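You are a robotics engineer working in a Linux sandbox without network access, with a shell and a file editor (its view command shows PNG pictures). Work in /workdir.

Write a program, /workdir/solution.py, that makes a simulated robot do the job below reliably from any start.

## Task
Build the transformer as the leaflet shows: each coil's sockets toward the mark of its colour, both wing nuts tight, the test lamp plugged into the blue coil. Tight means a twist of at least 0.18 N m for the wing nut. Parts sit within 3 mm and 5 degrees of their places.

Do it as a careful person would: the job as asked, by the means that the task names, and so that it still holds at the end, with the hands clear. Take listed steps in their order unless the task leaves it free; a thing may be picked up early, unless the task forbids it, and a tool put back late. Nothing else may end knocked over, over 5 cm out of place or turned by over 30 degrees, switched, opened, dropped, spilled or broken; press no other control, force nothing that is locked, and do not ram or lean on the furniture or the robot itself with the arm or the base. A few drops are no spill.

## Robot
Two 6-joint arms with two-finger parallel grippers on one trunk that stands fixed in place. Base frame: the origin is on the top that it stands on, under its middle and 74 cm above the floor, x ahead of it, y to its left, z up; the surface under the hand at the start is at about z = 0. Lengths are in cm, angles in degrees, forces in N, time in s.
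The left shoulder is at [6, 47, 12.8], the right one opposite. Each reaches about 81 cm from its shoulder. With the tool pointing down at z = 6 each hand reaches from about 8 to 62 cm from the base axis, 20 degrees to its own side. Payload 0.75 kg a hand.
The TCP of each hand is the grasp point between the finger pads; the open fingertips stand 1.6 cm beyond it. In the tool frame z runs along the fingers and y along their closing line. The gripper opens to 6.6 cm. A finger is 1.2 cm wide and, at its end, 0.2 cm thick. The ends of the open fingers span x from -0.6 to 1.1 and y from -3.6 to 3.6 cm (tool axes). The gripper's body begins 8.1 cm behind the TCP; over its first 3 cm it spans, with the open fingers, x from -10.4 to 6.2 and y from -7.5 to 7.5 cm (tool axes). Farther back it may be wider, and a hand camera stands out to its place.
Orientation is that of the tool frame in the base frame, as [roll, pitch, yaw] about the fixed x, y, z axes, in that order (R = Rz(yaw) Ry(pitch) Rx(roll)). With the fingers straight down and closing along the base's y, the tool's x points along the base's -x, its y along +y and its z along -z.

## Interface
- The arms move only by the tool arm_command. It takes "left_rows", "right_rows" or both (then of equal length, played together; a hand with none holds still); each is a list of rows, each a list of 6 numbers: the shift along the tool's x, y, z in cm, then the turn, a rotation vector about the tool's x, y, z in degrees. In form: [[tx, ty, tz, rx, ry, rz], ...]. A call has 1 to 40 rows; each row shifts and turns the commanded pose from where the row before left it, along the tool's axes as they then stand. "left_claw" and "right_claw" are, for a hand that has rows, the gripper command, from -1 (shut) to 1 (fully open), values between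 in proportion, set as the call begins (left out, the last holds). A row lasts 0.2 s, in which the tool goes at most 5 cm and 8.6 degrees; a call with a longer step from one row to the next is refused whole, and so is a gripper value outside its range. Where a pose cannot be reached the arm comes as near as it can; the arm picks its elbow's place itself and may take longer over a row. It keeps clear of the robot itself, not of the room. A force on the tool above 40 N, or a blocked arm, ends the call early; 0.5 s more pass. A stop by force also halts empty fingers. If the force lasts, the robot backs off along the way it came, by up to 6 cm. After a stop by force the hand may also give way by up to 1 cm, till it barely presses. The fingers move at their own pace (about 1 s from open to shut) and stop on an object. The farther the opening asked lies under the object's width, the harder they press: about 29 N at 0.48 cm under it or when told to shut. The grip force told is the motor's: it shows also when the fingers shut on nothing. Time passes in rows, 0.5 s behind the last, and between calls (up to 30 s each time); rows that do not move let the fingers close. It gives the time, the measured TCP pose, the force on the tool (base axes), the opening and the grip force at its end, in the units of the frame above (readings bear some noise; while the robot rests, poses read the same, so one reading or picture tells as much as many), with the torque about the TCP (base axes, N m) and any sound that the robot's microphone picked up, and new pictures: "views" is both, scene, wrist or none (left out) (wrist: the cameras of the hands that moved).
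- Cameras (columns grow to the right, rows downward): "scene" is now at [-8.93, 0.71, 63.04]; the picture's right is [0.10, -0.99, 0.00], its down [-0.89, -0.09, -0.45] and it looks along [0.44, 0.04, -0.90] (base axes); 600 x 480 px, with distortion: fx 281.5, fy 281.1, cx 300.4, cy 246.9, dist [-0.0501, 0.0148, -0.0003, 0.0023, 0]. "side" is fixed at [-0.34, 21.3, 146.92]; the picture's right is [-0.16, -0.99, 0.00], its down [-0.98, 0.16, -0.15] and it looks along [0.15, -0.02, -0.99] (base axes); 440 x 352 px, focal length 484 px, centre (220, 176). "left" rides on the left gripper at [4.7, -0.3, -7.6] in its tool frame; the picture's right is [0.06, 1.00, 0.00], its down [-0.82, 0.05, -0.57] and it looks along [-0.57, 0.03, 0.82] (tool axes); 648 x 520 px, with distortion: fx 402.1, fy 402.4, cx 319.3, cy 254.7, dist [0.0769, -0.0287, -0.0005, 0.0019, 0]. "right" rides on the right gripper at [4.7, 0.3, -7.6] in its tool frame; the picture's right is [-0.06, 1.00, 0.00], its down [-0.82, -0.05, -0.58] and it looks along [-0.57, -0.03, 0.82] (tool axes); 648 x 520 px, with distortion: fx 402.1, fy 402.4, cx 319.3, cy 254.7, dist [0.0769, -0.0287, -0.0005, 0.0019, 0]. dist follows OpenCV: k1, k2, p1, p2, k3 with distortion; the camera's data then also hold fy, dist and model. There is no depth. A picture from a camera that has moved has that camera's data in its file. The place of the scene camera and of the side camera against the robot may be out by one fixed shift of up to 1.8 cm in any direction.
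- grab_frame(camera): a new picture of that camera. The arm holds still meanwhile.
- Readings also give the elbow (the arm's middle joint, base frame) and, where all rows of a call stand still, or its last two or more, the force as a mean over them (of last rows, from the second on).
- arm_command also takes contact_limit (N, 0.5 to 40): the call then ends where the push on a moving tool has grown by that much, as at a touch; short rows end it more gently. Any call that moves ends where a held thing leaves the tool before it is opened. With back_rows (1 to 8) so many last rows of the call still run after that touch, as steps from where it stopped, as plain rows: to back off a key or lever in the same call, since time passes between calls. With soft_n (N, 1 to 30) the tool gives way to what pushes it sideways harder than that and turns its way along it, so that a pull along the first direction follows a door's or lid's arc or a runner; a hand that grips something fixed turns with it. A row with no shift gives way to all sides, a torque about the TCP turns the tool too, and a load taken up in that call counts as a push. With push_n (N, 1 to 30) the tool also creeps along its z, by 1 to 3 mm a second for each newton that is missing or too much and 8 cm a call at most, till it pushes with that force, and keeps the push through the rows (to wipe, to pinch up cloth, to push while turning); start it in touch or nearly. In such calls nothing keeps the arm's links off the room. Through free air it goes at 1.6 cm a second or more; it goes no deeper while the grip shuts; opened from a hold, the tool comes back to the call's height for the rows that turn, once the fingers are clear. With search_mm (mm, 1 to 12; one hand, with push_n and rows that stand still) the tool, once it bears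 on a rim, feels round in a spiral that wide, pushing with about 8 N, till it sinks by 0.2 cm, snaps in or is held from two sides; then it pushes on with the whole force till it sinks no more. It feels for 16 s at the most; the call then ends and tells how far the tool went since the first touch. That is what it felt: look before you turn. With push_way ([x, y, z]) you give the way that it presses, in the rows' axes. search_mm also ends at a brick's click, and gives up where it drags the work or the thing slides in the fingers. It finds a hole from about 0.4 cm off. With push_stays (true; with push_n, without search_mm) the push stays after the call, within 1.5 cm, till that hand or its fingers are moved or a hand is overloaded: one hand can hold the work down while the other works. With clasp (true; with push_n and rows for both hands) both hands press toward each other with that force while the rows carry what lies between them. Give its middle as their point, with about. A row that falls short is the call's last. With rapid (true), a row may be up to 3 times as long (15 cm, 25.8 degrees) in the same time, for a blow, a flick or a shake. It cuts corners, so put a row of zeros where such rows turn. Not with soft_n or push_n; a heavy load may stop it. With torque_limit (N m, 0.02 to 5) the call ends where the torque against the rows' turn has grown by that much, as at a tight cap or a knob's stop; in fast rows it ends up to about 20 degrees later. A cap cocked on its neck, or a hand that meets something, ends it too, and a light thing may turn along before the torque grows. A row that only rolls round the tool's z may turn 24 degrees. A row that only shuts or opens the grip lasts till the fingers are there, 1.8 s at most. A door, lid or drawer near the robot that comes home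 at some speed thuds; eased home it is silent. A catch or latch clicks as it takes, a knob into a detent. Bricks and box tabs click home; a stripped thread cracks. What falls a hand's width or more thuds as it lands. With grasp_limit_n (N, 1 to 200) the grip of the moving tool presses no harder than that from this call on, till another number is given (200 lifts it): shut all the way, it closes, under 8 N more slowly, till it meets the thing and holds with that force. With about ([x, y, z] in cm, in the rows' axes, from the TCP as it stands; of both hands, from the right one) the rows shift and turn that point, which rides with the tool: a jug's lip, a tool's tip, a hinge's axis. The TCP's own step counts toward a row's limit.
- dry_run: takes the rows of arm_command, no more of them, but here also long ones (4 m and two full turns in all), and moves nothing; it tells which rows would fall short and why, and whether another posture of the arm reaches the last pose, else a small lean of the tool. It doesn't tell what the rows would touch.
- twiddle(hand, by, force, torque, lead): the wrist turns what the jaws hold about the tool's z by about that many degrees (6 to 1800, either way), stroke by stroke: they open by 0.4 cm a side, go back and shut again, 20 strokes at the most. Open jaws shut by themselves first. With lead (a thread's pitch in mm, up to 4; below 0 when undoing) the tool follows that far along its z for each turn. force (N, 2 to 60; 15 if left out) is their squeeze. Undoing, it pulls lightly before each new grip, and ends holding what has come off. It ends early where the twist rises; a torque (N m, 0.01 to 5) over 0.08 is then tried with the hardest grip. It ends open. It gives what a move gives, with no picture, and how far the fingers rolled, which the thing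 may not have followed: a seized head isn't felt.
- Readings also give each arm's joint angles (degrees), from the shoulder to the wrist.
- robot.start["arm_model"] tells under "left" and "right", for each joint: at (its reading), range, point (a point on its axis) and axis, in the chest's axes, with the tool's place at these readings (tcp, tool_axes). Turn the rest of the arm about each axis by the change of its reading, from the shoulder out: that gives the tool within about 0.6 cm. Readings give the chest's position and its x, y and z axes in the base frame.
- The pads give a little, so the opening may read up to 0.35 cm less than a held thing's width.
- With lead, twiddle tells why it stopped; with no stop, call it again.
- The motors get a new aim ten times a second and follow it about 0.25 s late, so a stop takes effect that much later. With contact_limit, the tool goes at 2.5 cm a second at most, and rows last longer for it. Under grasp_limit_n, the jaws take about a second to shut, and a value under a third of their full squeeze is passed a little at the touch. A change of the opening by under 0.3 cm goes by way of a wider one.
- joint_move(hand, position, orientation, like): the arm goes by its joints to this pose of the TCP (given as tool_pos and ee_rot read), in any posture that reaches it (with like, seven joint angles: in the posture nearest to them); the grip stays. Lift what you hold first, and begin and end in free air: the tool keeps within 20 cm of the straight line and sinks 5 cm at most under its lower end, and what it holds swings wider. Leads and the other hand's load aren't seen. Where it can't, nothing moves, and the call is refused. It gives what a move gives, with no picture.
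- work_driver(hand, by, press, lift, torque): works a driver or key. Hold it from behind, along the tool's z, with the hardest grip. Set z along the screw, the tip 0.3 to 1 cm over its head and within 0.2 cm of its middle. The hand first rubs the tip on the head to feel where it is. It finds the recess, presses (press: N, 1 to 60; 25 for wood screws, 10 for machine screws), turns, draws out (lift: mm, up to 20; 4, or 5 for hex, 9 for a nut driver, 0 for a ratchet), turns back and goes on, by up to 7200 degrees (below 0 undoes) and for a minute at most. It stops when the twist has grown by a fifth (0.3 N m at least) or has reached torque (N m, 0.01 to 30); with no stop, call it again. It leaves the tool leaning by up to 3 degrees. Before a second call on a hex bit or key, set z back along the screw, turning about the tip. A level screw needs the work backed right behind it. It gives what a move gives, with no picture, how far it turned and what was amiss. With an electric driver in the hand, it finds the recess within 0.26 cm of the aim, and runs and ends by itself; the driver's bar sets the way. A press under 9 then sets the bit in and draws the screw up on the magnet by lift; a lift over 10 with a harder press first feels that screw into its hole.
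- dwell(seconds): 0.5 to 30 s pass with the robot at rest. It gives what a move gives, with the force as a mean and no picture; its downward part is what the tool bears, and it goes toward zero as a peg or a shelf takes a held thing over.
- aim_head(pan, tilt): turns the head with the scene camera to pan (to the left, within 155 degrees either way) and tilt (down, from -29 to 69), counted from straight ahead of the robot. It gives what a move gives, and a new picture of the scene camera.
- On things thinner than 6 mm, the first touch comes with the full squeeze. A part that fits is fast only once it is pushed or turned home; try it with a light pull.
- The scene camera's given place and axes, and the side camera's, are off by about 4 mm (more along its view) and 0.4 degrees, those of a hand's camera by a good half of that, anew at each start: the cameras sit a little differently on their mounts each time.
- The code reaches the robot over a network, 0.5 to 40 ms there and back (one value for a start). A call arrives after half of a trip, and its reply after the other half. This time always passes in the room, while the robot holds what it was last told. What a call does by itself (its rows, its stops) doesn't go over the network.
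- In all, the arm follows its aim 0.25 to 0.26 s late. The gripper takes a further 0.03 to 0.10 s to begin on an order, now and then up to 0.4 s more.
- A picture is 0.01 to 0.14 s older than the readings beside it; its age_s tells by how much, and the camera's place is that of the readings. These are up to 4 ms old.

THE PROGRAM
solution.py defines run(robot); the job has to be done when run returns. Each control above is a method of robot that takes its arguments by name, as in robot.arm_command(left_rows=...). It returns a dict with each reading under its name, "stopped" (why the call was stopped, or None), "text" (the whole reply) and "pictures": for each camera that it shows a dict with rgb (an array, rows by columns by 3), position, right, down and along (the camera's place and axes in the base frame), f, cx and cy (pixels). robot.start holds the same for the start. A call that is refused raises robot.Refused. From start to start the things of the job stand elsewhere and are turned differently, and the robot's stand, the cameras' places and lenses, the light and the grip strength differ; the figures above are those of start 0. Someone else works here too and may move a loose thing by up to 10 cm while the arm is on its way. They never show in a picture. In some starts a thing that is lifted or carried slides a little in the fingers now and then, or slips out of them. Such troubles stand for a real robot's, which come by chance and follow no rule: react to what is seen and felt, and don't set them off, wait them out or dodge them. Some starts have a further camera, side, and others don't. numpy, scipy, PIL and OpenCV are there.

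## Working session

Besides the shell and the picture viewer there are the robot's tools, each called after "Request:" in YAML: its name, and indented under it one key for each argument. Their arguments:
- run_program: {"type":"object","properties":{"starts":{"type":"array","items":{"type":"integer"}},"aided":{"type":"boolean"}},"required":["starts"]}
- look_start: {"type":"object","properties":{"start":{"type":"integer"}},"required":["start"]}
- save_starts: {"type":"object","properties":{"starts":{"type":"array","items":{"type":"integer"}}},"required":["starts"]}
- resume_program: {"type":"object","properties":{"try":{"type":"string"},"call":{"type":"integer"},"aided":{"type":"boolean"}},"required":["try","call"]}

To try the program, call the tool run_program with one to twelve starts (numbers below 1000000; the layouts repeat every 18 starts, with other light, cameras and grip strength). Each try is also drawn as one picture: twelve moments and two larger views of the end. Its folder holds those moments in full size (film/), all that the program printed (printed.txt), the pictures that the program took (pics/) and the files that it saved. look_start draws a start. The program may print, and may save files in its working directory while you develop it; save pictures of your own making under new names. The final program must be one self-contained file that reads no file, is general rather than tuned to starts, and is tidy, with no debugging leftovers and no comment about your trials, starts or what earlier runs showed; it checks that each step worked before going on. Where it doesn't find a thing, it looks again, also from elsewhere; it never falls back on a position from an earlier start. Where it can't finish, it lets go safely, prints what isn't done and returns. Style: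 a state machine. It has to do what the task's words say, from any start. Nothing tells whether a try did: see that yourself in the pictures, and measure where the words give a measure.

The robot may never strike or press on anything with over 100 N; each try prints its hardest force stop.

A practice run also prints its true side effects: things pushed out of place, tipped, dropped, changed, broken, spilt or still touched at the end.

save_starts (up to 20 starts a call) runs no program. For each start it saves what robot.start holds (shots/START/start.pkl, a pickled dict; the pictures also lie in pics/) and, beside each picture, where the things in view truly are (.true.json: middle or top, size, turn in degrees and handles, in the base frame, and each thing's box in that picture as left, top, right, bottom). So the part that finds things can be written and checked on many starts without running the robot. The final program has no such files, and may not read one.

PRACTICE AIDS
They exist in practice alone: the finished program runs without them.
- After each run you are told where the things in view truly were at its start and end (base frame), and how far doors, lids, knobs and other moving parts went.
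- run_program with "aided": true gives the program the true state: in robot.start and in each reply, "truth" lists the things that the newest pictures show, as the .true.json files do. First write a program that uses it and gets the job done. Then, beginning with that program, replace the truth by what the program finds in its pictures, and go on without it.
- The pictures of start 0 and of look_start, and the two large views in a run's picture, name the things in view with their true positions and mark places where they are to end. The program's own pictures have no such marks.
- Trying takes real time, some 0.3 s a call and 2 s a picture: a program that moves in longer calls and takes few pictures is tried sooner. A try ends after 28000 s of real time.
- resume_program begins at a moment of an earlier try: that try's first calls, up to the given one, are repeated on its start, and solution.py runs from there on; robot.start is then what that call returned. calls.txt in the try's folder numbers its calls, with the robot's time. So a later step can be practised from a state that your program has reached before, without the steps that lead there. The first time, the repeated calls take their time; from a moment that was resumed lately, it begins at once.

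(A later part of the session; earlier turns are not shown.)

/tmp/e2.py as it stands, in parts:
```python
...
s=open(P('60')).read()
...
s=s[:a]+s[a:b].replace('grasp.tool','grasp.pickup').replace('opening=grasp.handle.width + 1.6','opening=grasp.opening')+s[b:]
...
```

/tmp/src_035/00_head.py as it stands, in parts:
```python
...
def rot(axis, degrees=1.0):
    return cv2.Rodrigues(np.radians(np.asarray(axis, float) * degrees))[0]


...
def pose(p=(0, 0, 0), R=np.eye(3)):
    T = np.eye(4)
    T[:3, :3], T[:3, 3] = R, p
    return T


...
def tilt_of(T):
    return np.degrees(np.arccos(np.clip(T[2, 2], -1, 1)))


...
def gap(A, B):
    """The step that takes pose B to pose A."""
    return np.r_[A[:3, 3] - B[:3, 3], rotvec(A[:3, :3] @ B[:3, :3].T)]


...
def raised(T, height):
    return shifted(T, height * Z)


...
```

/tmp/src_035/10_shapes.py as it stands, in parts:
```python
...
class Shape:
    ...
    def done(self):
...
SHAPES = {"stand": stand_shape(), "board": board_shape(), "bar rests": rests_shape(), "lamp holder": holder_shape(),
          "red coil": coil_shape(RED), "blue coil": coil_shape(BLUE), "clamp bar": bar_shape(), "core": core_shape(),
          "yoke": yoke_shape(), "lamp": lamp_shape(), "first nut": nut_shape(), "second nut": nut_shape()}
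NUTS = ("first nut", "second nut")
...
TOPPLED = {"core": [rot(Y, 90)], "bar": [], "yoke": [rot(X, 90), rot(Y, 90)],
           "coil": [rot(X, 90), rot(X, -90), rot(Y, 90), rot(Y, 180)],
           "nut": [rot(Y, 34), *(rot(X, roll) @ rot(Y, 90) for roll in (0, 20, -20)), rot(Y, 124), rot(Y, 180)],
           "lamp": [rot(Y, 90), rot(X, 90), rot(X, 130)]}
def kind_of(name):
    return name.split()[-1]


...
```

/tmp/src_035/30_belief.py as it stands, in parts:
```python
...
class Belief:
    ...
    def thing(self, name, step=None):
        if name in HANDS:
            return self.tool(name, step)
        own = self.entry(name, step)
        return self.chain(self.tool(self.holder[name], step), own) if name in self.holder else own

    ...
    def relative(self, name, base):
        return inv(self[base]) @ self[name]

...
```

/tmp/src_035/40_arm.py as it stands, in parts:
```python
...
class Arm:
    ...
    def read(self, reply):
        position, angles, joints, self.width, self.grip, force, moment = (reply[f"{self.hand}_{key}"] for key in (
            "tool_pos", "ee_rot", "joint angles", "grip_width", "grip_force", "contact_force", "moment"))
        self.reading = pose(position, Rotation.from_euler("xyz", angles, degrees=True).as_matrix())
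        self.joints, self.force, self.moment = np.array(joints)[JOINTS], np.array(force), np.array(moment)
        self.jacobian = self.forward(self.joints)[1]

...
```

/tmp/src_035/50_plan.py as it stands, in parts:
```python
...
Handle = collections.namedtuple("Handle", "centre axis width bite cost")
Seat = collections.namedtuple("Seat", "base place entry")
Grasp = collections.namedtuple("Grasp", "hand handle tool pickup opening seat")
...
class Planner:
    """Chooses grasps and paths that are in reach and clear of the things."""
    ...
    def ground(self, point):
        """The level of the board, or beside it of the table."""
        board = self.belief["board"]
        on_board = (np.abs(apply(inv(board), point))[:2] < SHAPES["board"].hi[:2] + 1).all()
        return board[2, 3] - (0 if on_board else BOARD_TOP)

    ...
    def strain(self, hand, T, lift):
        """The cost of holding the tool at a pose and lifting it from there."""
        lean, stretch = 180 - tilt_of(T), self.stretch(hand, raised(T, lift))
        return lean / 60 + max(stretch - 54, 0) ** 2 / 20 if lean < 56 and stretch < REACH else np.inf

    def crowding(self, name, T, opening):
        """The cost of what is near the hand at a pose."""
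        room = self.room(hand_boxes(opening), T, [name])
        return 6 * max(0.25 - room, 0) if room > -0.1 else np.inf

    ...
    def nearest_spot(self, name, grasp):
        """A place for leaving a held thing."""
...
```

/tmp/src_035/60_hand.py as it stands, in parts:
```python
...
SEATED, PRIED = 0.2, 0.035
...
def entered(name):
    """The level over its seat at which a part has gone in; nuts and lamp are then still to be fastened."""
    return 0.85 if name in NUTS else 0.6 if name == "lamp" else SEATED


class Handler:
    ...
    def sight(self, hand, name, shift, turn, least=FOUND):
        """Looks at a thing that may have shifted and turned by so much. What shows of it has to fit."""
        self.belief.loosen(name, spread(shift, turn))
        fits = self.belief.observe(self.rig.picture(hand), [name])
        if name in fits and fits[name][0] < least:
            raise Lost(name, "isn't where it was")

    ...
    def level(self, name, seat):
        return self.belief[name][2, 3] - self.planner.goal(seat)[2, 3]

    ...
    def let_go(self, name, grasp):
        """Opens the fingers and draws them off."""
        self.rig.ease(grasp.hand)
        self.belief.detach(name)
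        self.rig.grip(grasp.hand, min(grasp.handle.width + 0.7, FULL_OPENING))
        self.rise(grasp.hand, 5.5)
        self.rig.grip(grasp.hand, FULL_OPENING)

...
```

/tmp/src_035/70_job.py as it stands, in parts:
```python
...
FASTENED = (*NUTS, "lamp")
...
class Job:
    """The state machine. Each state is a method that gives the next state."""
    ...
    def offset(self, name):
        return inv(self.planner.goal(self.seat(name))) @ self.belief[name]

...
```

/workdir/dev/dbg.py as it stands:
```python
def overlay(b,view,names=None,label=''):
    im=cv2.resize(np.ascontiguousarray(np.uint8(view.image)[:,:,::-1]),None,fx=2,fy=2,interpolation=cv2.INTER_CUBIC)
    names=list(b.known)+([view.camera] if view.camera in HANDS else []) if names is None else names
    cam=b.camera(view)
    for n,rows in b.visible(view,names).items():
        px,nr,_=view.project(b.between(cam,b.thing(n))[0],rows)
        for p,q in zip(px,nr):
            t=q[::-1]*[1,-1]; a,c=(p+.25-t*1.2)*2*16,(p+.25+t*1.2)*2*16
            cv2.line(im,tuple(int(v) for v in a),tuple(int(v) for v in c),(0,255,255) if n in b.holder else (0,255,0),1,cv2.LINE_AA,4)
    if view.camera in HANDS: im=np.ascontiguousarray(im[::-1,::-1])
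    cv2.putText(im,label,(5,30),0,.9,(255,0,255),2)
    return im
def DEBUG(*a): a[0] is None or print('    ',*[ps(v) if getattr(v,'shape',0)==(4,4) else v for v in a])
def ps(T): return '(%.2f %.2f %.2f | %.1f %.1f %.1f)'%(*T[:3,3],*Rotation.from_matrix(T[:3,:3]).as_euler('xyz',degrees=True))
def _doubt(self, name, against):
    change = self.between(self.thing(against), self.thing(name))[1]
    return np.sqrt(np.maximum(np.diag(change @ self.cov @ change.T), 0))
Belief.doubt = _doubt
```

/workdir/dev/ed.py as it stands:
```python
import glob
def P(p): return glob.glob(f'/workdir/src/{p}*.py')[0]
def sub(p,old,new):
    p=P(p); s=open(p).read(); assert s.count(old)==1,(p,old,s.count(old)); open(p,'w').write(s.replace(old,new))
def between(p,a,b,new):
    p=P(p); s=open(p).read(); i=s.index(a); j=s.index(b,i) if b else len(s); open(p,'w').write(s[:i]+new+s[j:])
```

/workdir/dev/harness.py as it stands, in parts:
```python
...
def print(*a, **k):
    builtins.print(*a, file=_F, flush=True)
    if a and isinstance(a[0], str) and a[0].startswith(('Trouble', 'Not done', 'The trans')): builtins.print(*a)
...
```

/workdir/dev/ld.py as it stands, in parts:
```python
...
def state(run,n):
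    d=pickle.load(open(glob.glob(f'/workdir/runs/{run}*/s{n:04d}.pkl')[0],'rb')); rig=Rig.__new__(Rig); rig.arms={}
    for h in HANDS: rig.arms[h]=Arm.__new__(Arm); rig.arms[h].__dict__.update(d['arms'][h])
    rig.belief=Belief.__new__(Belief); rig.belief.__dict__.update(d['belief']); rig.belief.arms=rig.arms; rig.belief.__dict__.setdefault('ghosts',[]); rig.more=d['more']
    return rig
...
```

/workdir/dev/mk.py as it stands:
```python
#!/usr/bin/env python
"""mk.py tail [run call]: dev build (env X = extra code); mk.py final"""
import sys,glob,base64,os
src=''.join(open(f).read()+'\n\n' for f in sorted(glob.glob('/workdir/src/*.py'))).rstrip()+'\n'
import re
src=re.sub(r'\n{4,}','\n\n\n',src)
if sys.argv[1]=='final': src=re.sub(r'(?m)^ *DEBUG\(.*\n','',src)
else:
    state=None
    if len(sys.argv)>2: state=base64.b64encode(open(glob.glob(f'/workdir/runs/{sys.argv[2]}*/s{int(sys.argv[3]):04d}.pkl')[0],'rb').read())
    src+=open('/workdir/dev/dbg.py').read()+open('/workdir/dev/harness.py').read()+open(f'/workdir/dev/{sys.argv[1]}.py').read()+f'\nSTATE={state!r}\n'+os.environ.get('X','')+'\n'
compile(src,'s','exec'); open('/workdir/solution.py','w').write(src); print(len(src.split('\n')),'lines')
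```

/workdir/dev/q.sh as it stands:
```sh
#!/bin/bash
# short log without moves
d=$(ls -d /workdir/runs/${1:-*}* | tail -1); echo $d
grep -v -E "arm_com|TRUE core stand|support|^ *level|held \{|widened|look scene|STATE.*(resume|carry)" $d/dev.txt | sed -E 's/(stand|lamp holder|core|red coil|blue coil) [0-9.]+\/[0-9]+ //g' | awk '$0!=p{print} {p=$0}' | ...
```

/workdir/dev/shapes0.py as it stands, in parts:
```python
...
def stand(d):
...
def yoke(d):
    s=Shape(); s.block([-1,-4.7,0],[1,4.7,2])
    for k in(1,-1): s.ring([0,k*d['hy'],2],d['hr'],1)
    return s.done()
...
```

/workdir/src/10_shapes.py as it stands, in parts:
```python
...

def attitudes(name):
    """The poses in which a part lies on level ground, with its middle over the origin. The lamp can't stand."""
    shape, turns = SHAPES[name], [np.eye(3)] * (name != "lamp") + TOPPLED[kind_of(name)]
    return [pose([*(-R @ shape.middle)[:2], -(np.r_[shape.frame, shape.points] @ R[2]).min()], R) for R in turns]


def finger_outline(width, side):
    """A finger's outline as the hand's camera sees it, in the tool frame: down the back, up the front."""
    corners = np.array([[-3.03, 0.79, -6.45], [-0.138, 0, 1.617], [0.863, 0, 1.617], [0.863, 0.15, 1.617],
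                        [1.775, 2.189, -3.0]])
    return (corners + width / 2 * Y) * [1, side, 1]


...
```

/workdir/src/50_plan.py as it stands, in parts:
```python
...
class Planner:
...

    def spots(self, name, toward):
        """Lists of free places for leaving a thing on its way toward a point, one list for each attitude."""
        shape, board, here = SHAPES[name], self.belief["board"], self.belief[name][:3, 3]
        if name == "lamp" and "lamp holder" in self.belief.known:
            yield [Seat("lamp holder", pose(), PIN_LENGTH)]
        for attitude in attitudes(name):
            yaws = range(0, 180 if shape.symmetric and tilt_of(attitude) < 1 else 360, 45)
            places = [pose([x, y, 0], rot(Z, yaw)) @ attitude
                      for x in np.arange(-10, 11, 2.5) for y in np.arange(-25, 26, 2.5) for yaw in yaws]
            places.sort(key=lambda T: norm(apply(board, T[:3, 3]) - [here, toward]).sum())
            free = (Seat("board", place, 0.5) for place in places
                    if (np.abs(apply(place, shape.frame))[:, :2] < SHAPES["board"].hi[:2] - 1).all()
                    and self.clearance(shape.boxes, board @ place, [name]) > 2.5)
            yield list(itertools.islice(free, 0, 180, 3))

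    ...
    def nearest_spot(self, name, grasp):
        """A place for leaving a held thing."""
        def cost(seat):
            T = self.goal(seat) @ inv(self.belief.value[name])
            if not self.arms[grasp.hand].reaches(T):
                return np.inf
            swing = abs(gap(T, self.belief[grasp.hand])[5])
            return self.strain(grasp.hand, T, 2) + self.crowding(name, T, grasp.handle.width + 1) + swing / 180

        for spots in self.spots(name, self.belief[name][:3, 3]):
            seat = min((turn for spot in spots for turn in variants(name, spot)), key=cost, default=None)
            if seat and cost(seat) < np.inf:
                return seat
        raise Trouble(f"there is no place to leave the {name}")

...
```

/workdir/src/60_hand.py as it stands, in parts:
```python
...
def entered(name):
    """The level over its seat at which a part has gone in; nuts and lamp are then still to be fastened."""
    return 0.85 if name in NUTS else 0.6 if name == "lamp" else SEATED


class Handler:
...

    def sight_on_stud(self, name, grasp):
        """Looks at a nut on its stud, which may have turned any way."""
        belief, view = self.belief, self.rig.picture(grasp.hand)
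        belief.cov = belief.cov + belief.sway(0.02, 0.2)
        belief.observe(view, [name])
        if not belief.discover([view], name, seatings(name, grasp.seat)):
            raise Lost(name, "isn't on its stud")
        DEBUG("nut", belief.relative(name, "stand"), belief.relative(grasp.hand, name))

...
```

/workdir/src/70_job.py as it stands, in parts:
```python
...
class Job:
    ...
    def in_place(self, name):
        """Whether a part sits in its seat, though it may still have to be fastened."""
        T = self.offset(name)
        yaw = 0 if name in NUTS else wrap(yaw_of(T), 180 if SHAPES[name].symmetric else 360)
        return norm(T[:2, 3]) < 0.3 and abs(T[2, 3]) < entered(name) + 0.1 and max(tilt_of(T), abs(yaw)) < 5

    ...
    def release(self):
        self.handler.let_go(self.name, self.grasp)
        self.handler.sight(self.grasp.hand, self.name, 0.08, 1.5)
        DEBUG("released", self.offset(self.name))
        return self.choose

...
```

```bash
cd /workdir; cat > /tmp/e.py <<'E'
from ed import *
between('10','def attitudes(name):','def finger_outline','''def grounded(name, R):
    """The pose in which a part that is turned by R touches level ground, with its middle over the origin."""
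    shape = SHAPES[name]
    return pose([*(-R @ shape.middle)[:2], -(np.r_[shape.frame, shape.points] @ R[2]).min()], R)


def attitudes(name):
    """The poses in which a part lies on level ground. The lamp can't stand."""
    return [grounded(name, R) for R in [np.eye(3)] * (name != "lamp") + TOPPLED[kind_of(name)]]


''')
sub('50','def spots(self, name, toward):','def spots(self, name, toward, last_resort=()):')
sub('50','        for attitude in attitudes(name):\n','        for attitude in (*attitudes(name), *last_resort):\n')
sub('50','"""A place for leaving a held thing."""','"""A place for leaving a held thing, at worst as it is held. Fingertips may reach a little below it."""')
sub('50','''            swing = abs(gap(T, self.belief[grasp.hand])[5])
            return self.strain(grasp.hand, T, 2) + self.crowding(name, T, grasp.handle.width + 1) + swing / 180

        for spots in self.spots(name, self.belief[name][:3, 3]):
''','''            crowding = self.crowding(name, raised(T, 1), grasp.handle.width + 1)
            return self.strain(grasp.hand, T, 2) + crowding + abs(gap(T, self.belief[grasp.hand])[5]) / 180

        as_held = grounded(name, self.belief.relative(name, "board")[:3, :3])
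        for spots in self.spots(name, self.belief[name][:3, 3], [as_held]):
''')
sub('60','''    """The level over its seat at which a part has gone in; nuts and lamp are then still to be fastened."""
    return 0.85 if name in NUTS else 0.6 if name == "lamp" else SEATED
''','''    """The level over its seat at which a part has gone in.

    Nuts and lamp are then still to be fastened. The bar is on both studs, though the fingertips may be on the yoke.
    """
    return {"nut": 0.85, "lamp": 0.6, "bar": 0.6}.get(kind_of(name), SEATED)
''')
sub('60','''    def sight_on_stud(self''','''    def leave(self, name, grasp):
        """Lets go of a thing, which may sink the rest of the way to its seat, and looks where it has come to rest."""
        sinking = max(self.level(name, grasp.seat), 0) / 2
        self.let_go(name, grasp)
        self.belief.value[name] = raised(self.belief[name], -sinking)
        self.sight(grasp.hand, name, [0.08, 0.08, 0.08 + sinking], 1.5)

    def sight_on_stud(self''')
sub('70','''        self.handler.let_go(self.name, self.grasp)
        self.handler.sight(self.grasp.hand, self.name, 0.08, 1.5)
        return self.choose
''','''        self.handler.leave(self.name, self.grasp)
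        return self.choose
''')
sub('70','''        self.handler.let_go(self.name, self.grasp)
        self.handler.sight(self.grasp.hand, self.name, 0.08, 1.5)
        return self.confirm if''','''        self.handler.leave(self.name, self.grasp)
        return self.confirm if''')
sub('70','''        T = self.offset(name)
        yaw = 0 if''','''        T, level = self.offset(name), entered(name) if name in FASTENED else SEATED
        yaw = 0 if''')
sub('70','abs(T[2, 3]) < entered(name) + 0.1','abs(T[2, 3]) < level + 0.1')
E
PYTHONPATH=dev python /tmp/e.py; diff -r /tmp/src_035 src; grep -n "STATE.*clamp bar" runs/037_start163/dev.txt
```

```text
diff -r /tmp/src_035/10_shapes.py src/10_shapes.py
269a270,275
> def grounded(name, R):
>     """The pose in which a part that is turned by R touches level ground, with its middle over the origin."""
>     shape = SHAPES[name]
>     return pose([*(-R @ shape.middle)[:2], -(np.r_[shape.frame, shape.points] @ R[2]).min()], R)
> 
> 
271,273c277,278
<     """The poses in which a part lies on level ground, with its middle over the origin. The lamp can't stand."""
<     shape, turns = SHAPES[name], [np.eye(3)] * (name != "lamp") + TOPPLED[kind_of(name)]
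<     return [pose([*(-R @ shape.middle)[:2], -(np.r_[shape.frame, shape.points] @ R[2]).min()], R) for R in turns]
---
>     """The poses in which a part lies on level ground. The lamp can't stand."""
>     return [grounded(name, R) for R in [np.eye(3)] * (name != "lamp") + TOPPLED[kind_of(name)]]
diff -r /tmp/src_035/50_plan.py src/50_plan.py
148c148
<     def spots(self, name, toward):
---
>     def spots(self, name, toward, last_resort=()):
153c153
<         for attitude in attitudes(name):
---
>         for attitude in (*attitudes(name), *last_resort):
182c182
<         """A place for leaving a held thing."""
---
>         """A place for leaving a held thing, at worst as it is held. Fingertips may reach a little below it."""
187,188c187,188
<             swing = abs(gap(T, self.belief[grasp.hand])[5])
<             return self.strain(grasp.hand, T, 2) + self.crowding(name, T, grasp.handle.width + 1) + swing / 180
---
>             crowding = self.crowding(name, raised(T, 1), grasp.handle.width + 1)
>             return self.strain(grasp.hand, T, 2) + crowding + abs(gap(T, self.belief[grasp.hand])[5]) / 180
190c190,191
<         for spots in self.spots(name, self.belief[name][:3, 3]):
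---
>         as_held = grounded(name, self.belief.relative(name, "board")[:3, :3])
>         for spots in self.spots(name, self.belief[name][:3, 3], [as_held]):
diff -r /tmp/src_035/60_hand.py src/60_hand.py
10,11c10,14
<     """The level over its seat at which a part has gone in; nuts and lamp are then still to be fastened."""
<     return 0.85 if name in NUTS else 0.6 if name == "lamp" else SEATED
---
>     """The level over its seat at which a part has gone in.
> 
>     Nuts and lamp are then still to be fastened. The bar is on both studs, though the fingertips may be on the yoke.
>     """
>     return {"nut": 0.85, "lamp": 0.6, "bar": 0.6}.get(kind_of(name), SEATED)
172a176,182
> 
>     def leave(self, name, grasp):
>         """Lets go of a thing, which may sink the rest of the way to its seat, and looks where it has come to rest."""
>         sinking = max(self.level(name, grasp.seat), 0) / 2
>         self.let_go(name, grasp)
>         self.belief.value[name] = raised(self.belief[name], -sinking)
>         self.sight(grasp.hand, name, [0.08, 0.08, 0.08 + sinking], 1.5)
282:== STATE 150 pick clamp bar
295:== STATE 161 carry clamp bar
298:== STATE 161 place clamp bar
333:== STATE 180 release clamp bar
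340:== STATE 185 choose clamp bar
343:== STATE 185 confirm clamp bar
344:== STATE 185 choose clamp barTraceback (most recent call last):
  File "/tmp/e.py", line 43, in <module>
    sub('70','''        self.handler.let_go(self.name, self.grasp)
    ~~~^^^^^^^^^^^^^^^^^^^^^^^^^^^^^^^^^^^^^^^^^^^^^^^^^^^^^^^^^^^
            self.handler.sight(self.grasp.hand, self.name, 0.08, 1.5)
            ^^^^^^^^^^^^^^^^^^^^^^^^^^^^^^^^^^^^^^^^^^^^^^^^^^^^^^^^^
    ...<2 lines>...
            return self.choose
            ^^^^^^^^^^^^^^^^^^
    ''')
    ^^^^
  File "/workdir/dev/ed.py", line 4, in sub
    p=P(p); s=open(p).read(); assert s.count(old)==1,(p,old,s.count(old)); open(p,'w').write(s.replace(old,new))
                                     ^^^^^^^^^^^^^^^
AssertionError: ('/workdir/src/70_job.py', '        self.handler.let_go(self.name, self.grasp)\n        self.handler.sight(self.grasp.hand, self.name, 0.08, 1.5)\n        return self.choose\n', 0)
```

```bash
cd /workdir; grep -n -A8 "def release\|def plug" src/70_job.py; grep -n -B1 -A1 "DEBUG" src/60_hand.py | head -60
```

```text
290:    def release(self):
291-        self.handler.let_go(self.name, self.grasp)
292-        self.handler.sight(self.grasp.hand, self.name, 0.08, 1.5)
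293-        DEBUG("released", self.offset(self.name))
294-        return self.choose
295-
296-    def screw(self):
297-        for _ in range(MOST_STROKES):
298-            if self.handler.stroke(self.grasp.hand):
--
309:    def plug(self):
310-        self.handler.push_home(self.name, self.grasp)
311-        self.handler.square_up(self.name, self.grasp, self.seat(self.grasp.seat.base))
312-        self.handler.let_go(self.name, self.grasp)
313-        self.handler.sight(self.grasp.hand, self.name, 0.08, 1.5)
314-        return self.confirm if self.in_place(self.name) else self.choose
315-
316-    def confirm(self):
317-        """Notes a part as built in, resting flat on its seat."""
74-        fits = self.belief.follow(view, name, shift, turn)
75:        DEBUG("held", {k: np.round(v, 2) for k, v in fits.items()})
76-        fit, weight = pooled(self.belief.observe(view), self.belief.work())
--
87-            self.belief.absorb(view, [name], 3)
88:            DEBUG("afar", self.belief.relative(name, grasp.seat.base), self.belief.doubt(name, grasp.seat.base)[:3])
89-        if not shown:
--
110-            stalls = stalls + 1 if before - self.level(name, seat) < 0.08 else 0
111:            DEBUG("level", inv(self.planner.goal(seat)) @ self.belief[name])
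112-            if self.arms[hand].width > widest:
--
137-            rig.settle(hand, *self.aim(name, tried, height + 0.25), 0.05)
138:            DEBUG("hover", inv(self.planner.goal(seat)) @ self.belief[name], self.belief.doubt(name, seat.base))
139-            if self.lower(name, tried, seat.entry - 0.35, 0.35, 2):
--
142-            self.check_hold(name, grasp, 0.05, 1)
143:            DEBUG("end", inv(self.planner.goal(seat)) @ self.belief[name])
144-            if self.level(name, seat) < entered(name):
--
161-        for _ in range(3):
162:            DEBUG("square", inv(self.planner.goal(seat)) @ self.belief[part], inv(self.planner.goal(square)) @ self.belief[name])
163-            if abs(yaw_of(inv(self.planner.goal(seat)) @ self.belief[part])) < 2:
--
190-            raise Lost(name, "isn't on its stud")
191:        DEBUG("nut", belief.relative(name, "stand"), belief.relative(grasp.hand, name))
192-
```

```bash
cd /workdir; cat > /tmp/e.py <<'E'
from ed import *
sub('70','''        self.handler.let_go(self.name, self.grasp)
        self.handler.sight(self.grasp.hand, self.name, 0.08, 1.5)
        DEBUG("released"''','''        self.handler.leave(self.name, self.grasp)
        DEBUG("released"''')
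sub('70','''        self.handler.let_go(self.name, self.grasp)
        self.handler.sight(self.grasp.hand, self.name, 0.08, 1.5)
        return self.confirm if''','''        self.handler.leave(self.name, self.grasp)
        return self.confirm if''')
sub('70','''        T = self.offset(name)
        yaw = 0 if''','''        T, level = self.offset(name), entered(name) if name in FASTENED else SEATED
        yaw = 0 if''')
sub('70','abs(T[2, 3]) < entered(name) + 0.1','abs(T[2, 3]) < level + 0.1')
E
PYTHONPATH=dev python /tmp/e.py; diff /tmp/src_035/70_job.py src/70_job.py
cat > /tmp/spot.py <<'E'
import sys; sys.path.insert(0,'/workdir/dev')
from ld import *
import re
for run in ('037_start163','037_start144','035_start38'):
  txt=open(f'/workdir/runs/{run}/dev.txt').read(); done=set()
  for m in re.finditer(r'== STATE (\d+) (release|screw|plug) (.*)',txt):
    n,name=int(m[1]),m[3]
    if name in done: continue
    rig=state(run,n); b=rig.belief
    if name not in b.holder: continue
    done.add(name)
    g=rig.more['grasp']; grasp=Grasp(g[0],Handle(*g[1]),*g[2:5],Seat(*g[5])); P=Planner(rig); held=b.value[name].copy(); res=[]
    for deep,swing in ((0,0),(0.5,0),(1.5,0),(0,35),(0,-35),(0,70),(0,-70),(0,90)):
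        b.value[name]=pose(Z*(1.2-deep))@pose(R=rot(Y,swing))@pose(-1.2*Z)@held
        t=time.time()
        try: s=P.nearest_spot(name,grasp); res.append('%s%.0f/%.0fs'%(s.base[0],tilt_of(s.place),time.time()-t))
        except Trouble: res.append('NONE')
    print(run,name,res)
E
python /tmp/spot.py
```

```text
70c70
<         T = self.offset(name)
---
>         T, level = self.offset(name), entered(name) if name in FASTENED else SEATED
72c72
<         return norm(T[:2, 3]) < 0.3 and abs(T[2, 3]) < entered(name) + 0.1 and max(tilt_of(T), abs(yaw)) < 5
---
>         return norm(T[:2, 3]) < 0.3 and abs(T[2, 3]) < level + 0.1 and max(tilt_of(T), abs(yaw)) < 5
291,292c291
<         self.handler.let_go(self.name, self.grasp)
<         self.handler.sight(self.grasp.hand, self.name, 0.08, 1.5)
---
>         self.handler.leave(self.name, self.grasp)
312,313c311
<         self.handler.let_go(self.name, self.grasp)
<         self.handler.sight(self.grasp.hand, self.name, 0.08, 1.5)
---
>         self.handler.leave(self.name, self.grasp)
037_start163 core ['b0/0s', 'b0/0s', 'b0/0s', 'b0/0s', 'b0/0s', 'b90/1s', 'b90/1s', 'b90/1s']
037_start163 red coil ['b0/1s', 'b0/1s', 'b0/1s', 'b0/1s', 'b0/1s', 'b90/1s', 'b90/2s', 'b90/1s']
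037_start163 blue coil ['b0/1s', 'b0/1s', 'b0/1s', 'b0/1s', 'b0/1s', 'b90/1s', 'b90/2s', 'b90/1s']
037_start163 yoke ['b0/1s', 'b0/1s', 'NONE', 'b0/1s', 'b0/1s', 'b90/1s', 'b90/1s', 'b90/1s']
037_start163 clamp bar ['b0/0s', 'b0/0s', 'NONE', 'b0/0s', 'b0/0s', 'b70/1s', 'b70/1s', 'b90/1s']
037_start163 first nut ['b0/1s', 'b0/1s', 'b34/1s', 'b0/1s', 'b0/1s', 'b34/1s', 'b34/1s', 'b90/2s']
037_start163 second nut ['b0/1s', 'b0/1s', 'b0/1s', 'b0/1s', 'b0/1s', 'b34/1s', 'b34/1s', 'b90/2s']
037_start163 lamp ['l0/0s', 'l0/0s', 'l0/0s', 'l0/0s', 'l0/0s', 'b90/1s', 'b90/1s', 'b90/1s']
037_start144 core ['b0/0s', 'b0/0s', 'b0/0s', 'b0/0s', 'b0/0s', 'b90/1s', 'b90/1s', 'b90/1s']
037_start144 red coil ['b0/1s', 'b0/1s', 'b0/1s', 'b0/1s', 'b0/1s', 'b90/1s', 'b90/2s', 'b90/1s']
037_start144 blue coil ['b0/1s', 'b0/1s', 'b0/1s', 'b0/1s', 'b0/1s', 'b90/1s', 'b90/2s', 'b90/1s']
037_start144 yoke ['b0/1s', 'b0/1s', 'NONE', 'b0/1s', 'b0/1s', 'b90/1s', 'b90/1s', 'b90/1s']
037_start144 clamp bar ['b0/0s', 'b0/0s', 'NONE', 'b0/0s', 'b0/0s', 'b70/1s', 'b70/1s', 'b90/1s']
037_start144 first nut ['b0/1s', 'b0/1s', 'b34/1s', 'b0/1s', 'b0/1s', 'b34/1s', 'b34/1s', 'b34/1s']
037_start144 second nut ['b0/1s', 'b0/1s', 'b34/1s', 'b0/1s', 'b0/1s', 'b34/1s', 'b34/1s', 'b90/2s']
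037_start144 lamp ['l0/0s', 'l0/0s', 'b1/4s', 'l0/0s', 'l0/0s', 'b90/1s', 'b90/1s', 'b90/1s']
035_start38 core ['b0/0s', 'b0/0s', 'b0/0s', 'b0/0s', 'b0/0s', 'b90/1s', 'b90/1s', 'b90/1s']
035_start38 red coil ['b0/1s', 'b0/1s', 'b0/1s', 'b0/1s', 'b0/1s', 'b90/1s', 'b90/2s', 'b90/1s']
035_start38 blue coil ['b0/1s', 'b0/1s', 'b0/1s', 'b0/1s', 'b0/1s', 'b90/1s', 'b0/1s', 'b90/1s']
035_start38 yoke ['b0/1s', 'b0/1s', 'NONE', 'b0/1s', 'b0/1s', 'b90/1s', 'b90/1s', 'b90/1s']
035_start38 clamp bar ['b0/0s', 'b0/0s', 'NONE', 'b0/0s', 'b0/0s', 'b70/1s', 'b70/1s', 'b90/1s']
035_start38 first nut ['b0/1s', 'b0/1s', 'b34/1s', 'b0/1s', 'b0/1s', 'b34/1s', 'b34/1s', 'b90/2s']
035_start38 second nut ['b0/1s', 'b0/1s', 'b34/1s', 'b0/1s', 'b0/1s', 'b34/1s', 'b34/1s', 'b34/1s']
035_start38 lamp ['l0/0s', 'l0/0s', 'b1/4s', 'l0/0s', 'l0/0s', 'b90/1s', 'b90/1s', 'b90/1s']
```

```bash
cd /workdir; cat > /tmp/x.txt <<'E'
_p = Job.pick
def pick(s):
    if s.name == 'clamp bar' and not s.picks[s.name]:
        T = s.grasp.tool @ pose(DEEP * Z); s.grasp = s.grasp._replace(tool=T, pickup=T)
    if s.name == 'first nut': raise StopIteration
    return _p(s)
Job.pick = pick
E
X="DEEP=0.4
$(cat /tmp/x.txt)" python dev/mk.py job 037_start163 150
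```

```text
2109 lines
```

Request:
resume_program:
  try: "037_start163"
  call: 150
  aided: true

```text
start 163: the program ran to its end; ended at 247 s after 34 calls; force stops 0; side effects: none; picture: runs/039_start163/film.png
truly, at the start (base frame, cm): iron core middle [35.6, 24.5, 4.6], turned -90.0 degrees; red coil middle [24.5, 27.8, 3.1], turned -82.0 degrees; blue coil middle [24.8, 19.1, 3.1], turned -96.0 degrees; iron yoke middle [38.4, -22.5, 2.0], turned -4.0 degrees; clamp bar middle [29.8, -17.5, 2.2], turned -90.0 degrees; wing nut middle [20.9, -11.0, 2.0], turned -160.0 degrees; wing nut middle [23.3, -16.2, 2.0], turned -160.0 degrees; test lamp middle [22.1, -22.5, 3.8], turned -90.0 degrees; core stand middle [25.4, 3.0, 7.2], turned -90.0 degrees; grey work board middle [30.6, 3.0, 1.3], turned -90.0 degrees; red patch lead middle [37.0, 43.0, 0.2]; red banana plug middle [22.0, 41.0, 0.6], turned 94.0 degrees; transformer leaflet middle [60.1, 39.9, 13.3], turned -90.0 degrees; red banana plug middle [22.0, 45.0, 0.6], turned 117.0 degrees; knurled nut middle [21.9, -39.5, 1.7], turned 180.0 degrees; yellow patch lead middle [37.0, 49.4, 0.2]
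truly, at the end (base frame, cm): iron core middle [26.6, 2.9, 6.4], turned 90.0 degrees; red coil middle [25.3, 6.6, 6.9], turned -89.0 degrees; blue coil middle [25.3, -0.8, 6.9], turned -90.0 degrees; iron yoke middle [26.7, 3.0, 10.4], turned -90.0 degrees; clamp bar middle [26.5, 2.9, 11.8], turned 90.0 degrees; wing nut middle [20.9, -11.0, 2.0], turned -160.0 degrees; wing nut middle [23.3, -16.2, 2.0], turned -160.0 degrees; test lamp middle [22.1, -22.5, 3.8], turned -90.0 degrees; core stand middle [25.4, 3.0, 7.2], turned -90.0 degrees; grey work board middle [30.6, 3.0, 1.3], turned -90.0 degrees; red banana plug middle [22.0, 41.0, 0.6], turned 94.0 degrees; red banana plug middle [22.0, 45.0, 0.6], turned 117.0 degrees; red patch lead middle [37.0, 43.0, 0.2]; yellow banana plug middle [22.0, 47.4, 0.6], turned -95.0 degrees; yellow patch lead middle [37.0, 49.4, 0.2]; yellow banana plug middle [22.0, 51.4, 0.6], turned 91.0 degrees
```

```bash
cd /workdir; dev/q.sh 039 | grep -v "look right\|look left" | tail -22; X="DEEP=0.75
$(cat /tmp/x.txt)" python dev/mk.py job 037_start163 150
```

```text
/workdir/runs/039_start163
victims []
== STATE 150 pick clamp bar
   TRUE clamp bar [29.8, -17.4, 5.2] -90.0 1 [4.6, 5.8]
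== STATE 161 place clamp bar
     hover (-0.04 0.02 1.99 | 0.3 1.0 -0.4) [0.07 0.09 0.07 0.32 0.9  0.21]
     end (-0.09 -0.13 0.51 | -0.9 2.5 -0.0)
   TRUE clamp bar [26.7, 2.9, 12.3] 90.0 2 [11.7, 13.0]
== STATE 179 release clamp bar
     released (0.04 0.16 -0.23 | -0.8 2.4 -179.8)
== STATE 184 choose clamp bar
   TRUE clamp bar [26.5, 2.9, 11.8] 90.0 0 [11.4, 12.2]
== STATE 184 confirm clamp bar
== STATE 184 choose clamp bar
     grasp right (0.00 0.00 1.97 | 180.0 0.0 180.0) 5.0 stand (0.00 -7.80 9.40 | 0.0 0.0 45.0)
== STATE 184 pick first nut
cpu 4.936728875
2109 lines
```

Request:
resume_program:
  try: "037_start163"
  call: 150
  aided: true

```text
start 163: the program ran to its end; ended at 412 s after 207 calls; force stops 0; side effects: none; picture: runs/040_start163/film.png
truly, at the start (base frame, cm): iron core middle [35.6, 24.5, 4.6], turned -90.0 degrees; red coil middle [24.5, 27.8, 3.1], turned -82.0 degrees; blue coil middle [24.8, 19.1, 3.1], turned -96.0 degrees; iron yoke middle [38.4, -22.5, 2.0], turned -4.0 degrees; clamp bar middle [29.8, -17.5, 2.2], turned -90.0 degrees; wing nut middle [20.9, -11.0, 2.0], turned -160.0 degrees; wing nut middle [23.3, -16.2, 2.0], turned -160.0 degrees; test lamp middle [22.1, -22.5, 3.8], turned -90.0 degrees; core stand middle [25.4, 3.0, 7.2], turned -90.0 degrees; grey work board middle [30.6, 3.0, 1.3], turned -90.0 degrees; red patch lead middle [37.0, 43.0, 0.2]; red banana plug middle [22.0, 41.0, 0.6], turned 94.0 degrees; transformer leaflet middle [60.1, 39.9, 13.3], turned -90.0 degrees; red banana plug middle [22.0, 45.0, 0.6], turned 117.0 degrees; knurled nut middle [21.9, -39.5, 1.7], turned 180.0 degrees; yellow patch lead middle [37.0, 49.4, 0.2]
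truly, at the end (base frame, cm): iron core middle [26.7, 3.1, 6.4], turned 90.0 degrees; red coil middle [25.3, 6.7, 6.9], turned -90.0 degrees; blue coil middle [25.4, -0.7, 6.9], turned -90.0 degrees; iron yoke middle [26.7, 3.1, 10.4], turned -90.0 degrees; clamp bar middle [26.6, 2.9, 11.8], turned -90.0 degrees; wing nut middle [20.9, -11.0, 2.0], turned -160.0 degrees; wing nut middle [23.3, -16.2, 2.0], turned -160.0 degrees; test lamp middle [22.1, -22.5, 3.8], turned -90.0 degrees; core stand middle [25.4, 3.0, 7.2], turned -90.0 degrees; grey work board middle [30.6, 3.0, 1.3], turned -90.0 degrees; red banana plug middle [22.0, 41.0, 0.6], turned 94.0 degrees; red banana plug middle [22.0, 45.0, 0.6], turned 117.0 degrees; red patch lead middle [37.0, 43.0, 0.2]; yellow banana plug middle [22.0, 47.4, 0.6], turned -95.0 degrees; yellow patch lead middle [37.0, 49.4, 0.2]; yellow banana plug middle [22.0, 51.4, 0.6], turned 91.0 degrees
Trouble at the clamp bar: the clamp bar doesn't go in.
```

```bash
cd /workdir; dev/q.sh 040 | grep -v "look right\|look left\|afar\|hover" | tail -42
```

```text
/workdir/runs/040_start163
victims []
== STATE 150 pick clamp bar
   TRUE clamp bar [29.6, -17.6, 5.0] -90.0 1 [4.5, 5.6]
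== STATE 165 place clamp bar
     end (-0.12 -0.05 0.68 | -0.9 -0.0 0.3)
     end (-0.07 -0.04 0.71 | -0.8 0.1 0.2)
     end (-0.11 -0.01 0.69 | -0.8 -0.2 0.3)
     end (-0.10 -0.08 0.73 | -1.1 -0.5 0.1)
     end (-0.09 -0.13 0.71 | -1.0 -0.0 0.0)
     end (-0.10 0.07 0.71 | -0.7 -0.1 0.1)
     end (-0.11 -0.45 1.97 | -0.5 -0.2 0.1)
     end (-0.11 -0.03 0.72 | -0.9 0.1 0.2)
Trouble at the clamp bar: the clamp bar doesn't go in.
   TRUE clamp bar [26.7, 3.0, 12.6] 90.0 1 [12.1, 13.1]
== STATE 312 recover clamp bar
   TRUE clamp bar [26.5, 2.9, 15.0] 90.0 0 [14.6, 15.4]
== STATE 313 put_down clamp bar
   TRUE clamp bar [35.8, -2.0, 2.2] 89.0 0 [1.8, 2.7]
== STATE 318 release clamp bar
     released (9.24 -5.01 -10.57 | -1.1 -0.8 179.8)
== STATE 323 choose clamp bar
     grasp right (0.00 0.00 1.93 | 180.0 0.0 -90.0) 3.6 stand (0.00 0.00 8.60 | 0.0 0.0 0.0)
== STATE 323 pick clamp bar
   TRUE clamp bar [35.6, -2.0, 3.6] 89.0 0 [3.2, 4.0]
== STATE 333 place clamp bar
     end (0.01 0.03 -0.08 | 0.4 0.4 0.0)
   TRUE clamp bar [26.6, 2.9, 11.9] -90.0 0 [11.4, 12.3]
== STATE 352 release clamp bar
     released (0.04 0.09 -0.14 | 0.3 0.1 0.1)
== STATE 357 choose clamp bar
   TRUE clamp bar [26.6, 2.9, 11.8] -90.0 0 [11.4, 12.2]
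== STATE 357 confirm clamp bar
== STATE 357 choose clamp bar
     grasp right (0.00 0.00 1.97 | 180.0 0.0 180.0) 5.0 stand (0.00 -7.80 9.40 | 0.0 0.0 45.0)
== STATE 357 pick first nut
cpu 23.075076887
```

```bash
cd /workdir; cat > /tmp/e.py <<'E'
from ed import *
sub('70','abs(T[2, 3]) < level + 0.1','-0.5 < T[2, 3] < level + 0.1')
E
PYTHONPATH=dev python /tmp/e.py; rm -rf /tmp/src_041; cp -r src /tmp/src_041; python dev/mk.py job
```

```text
2102 lines
```

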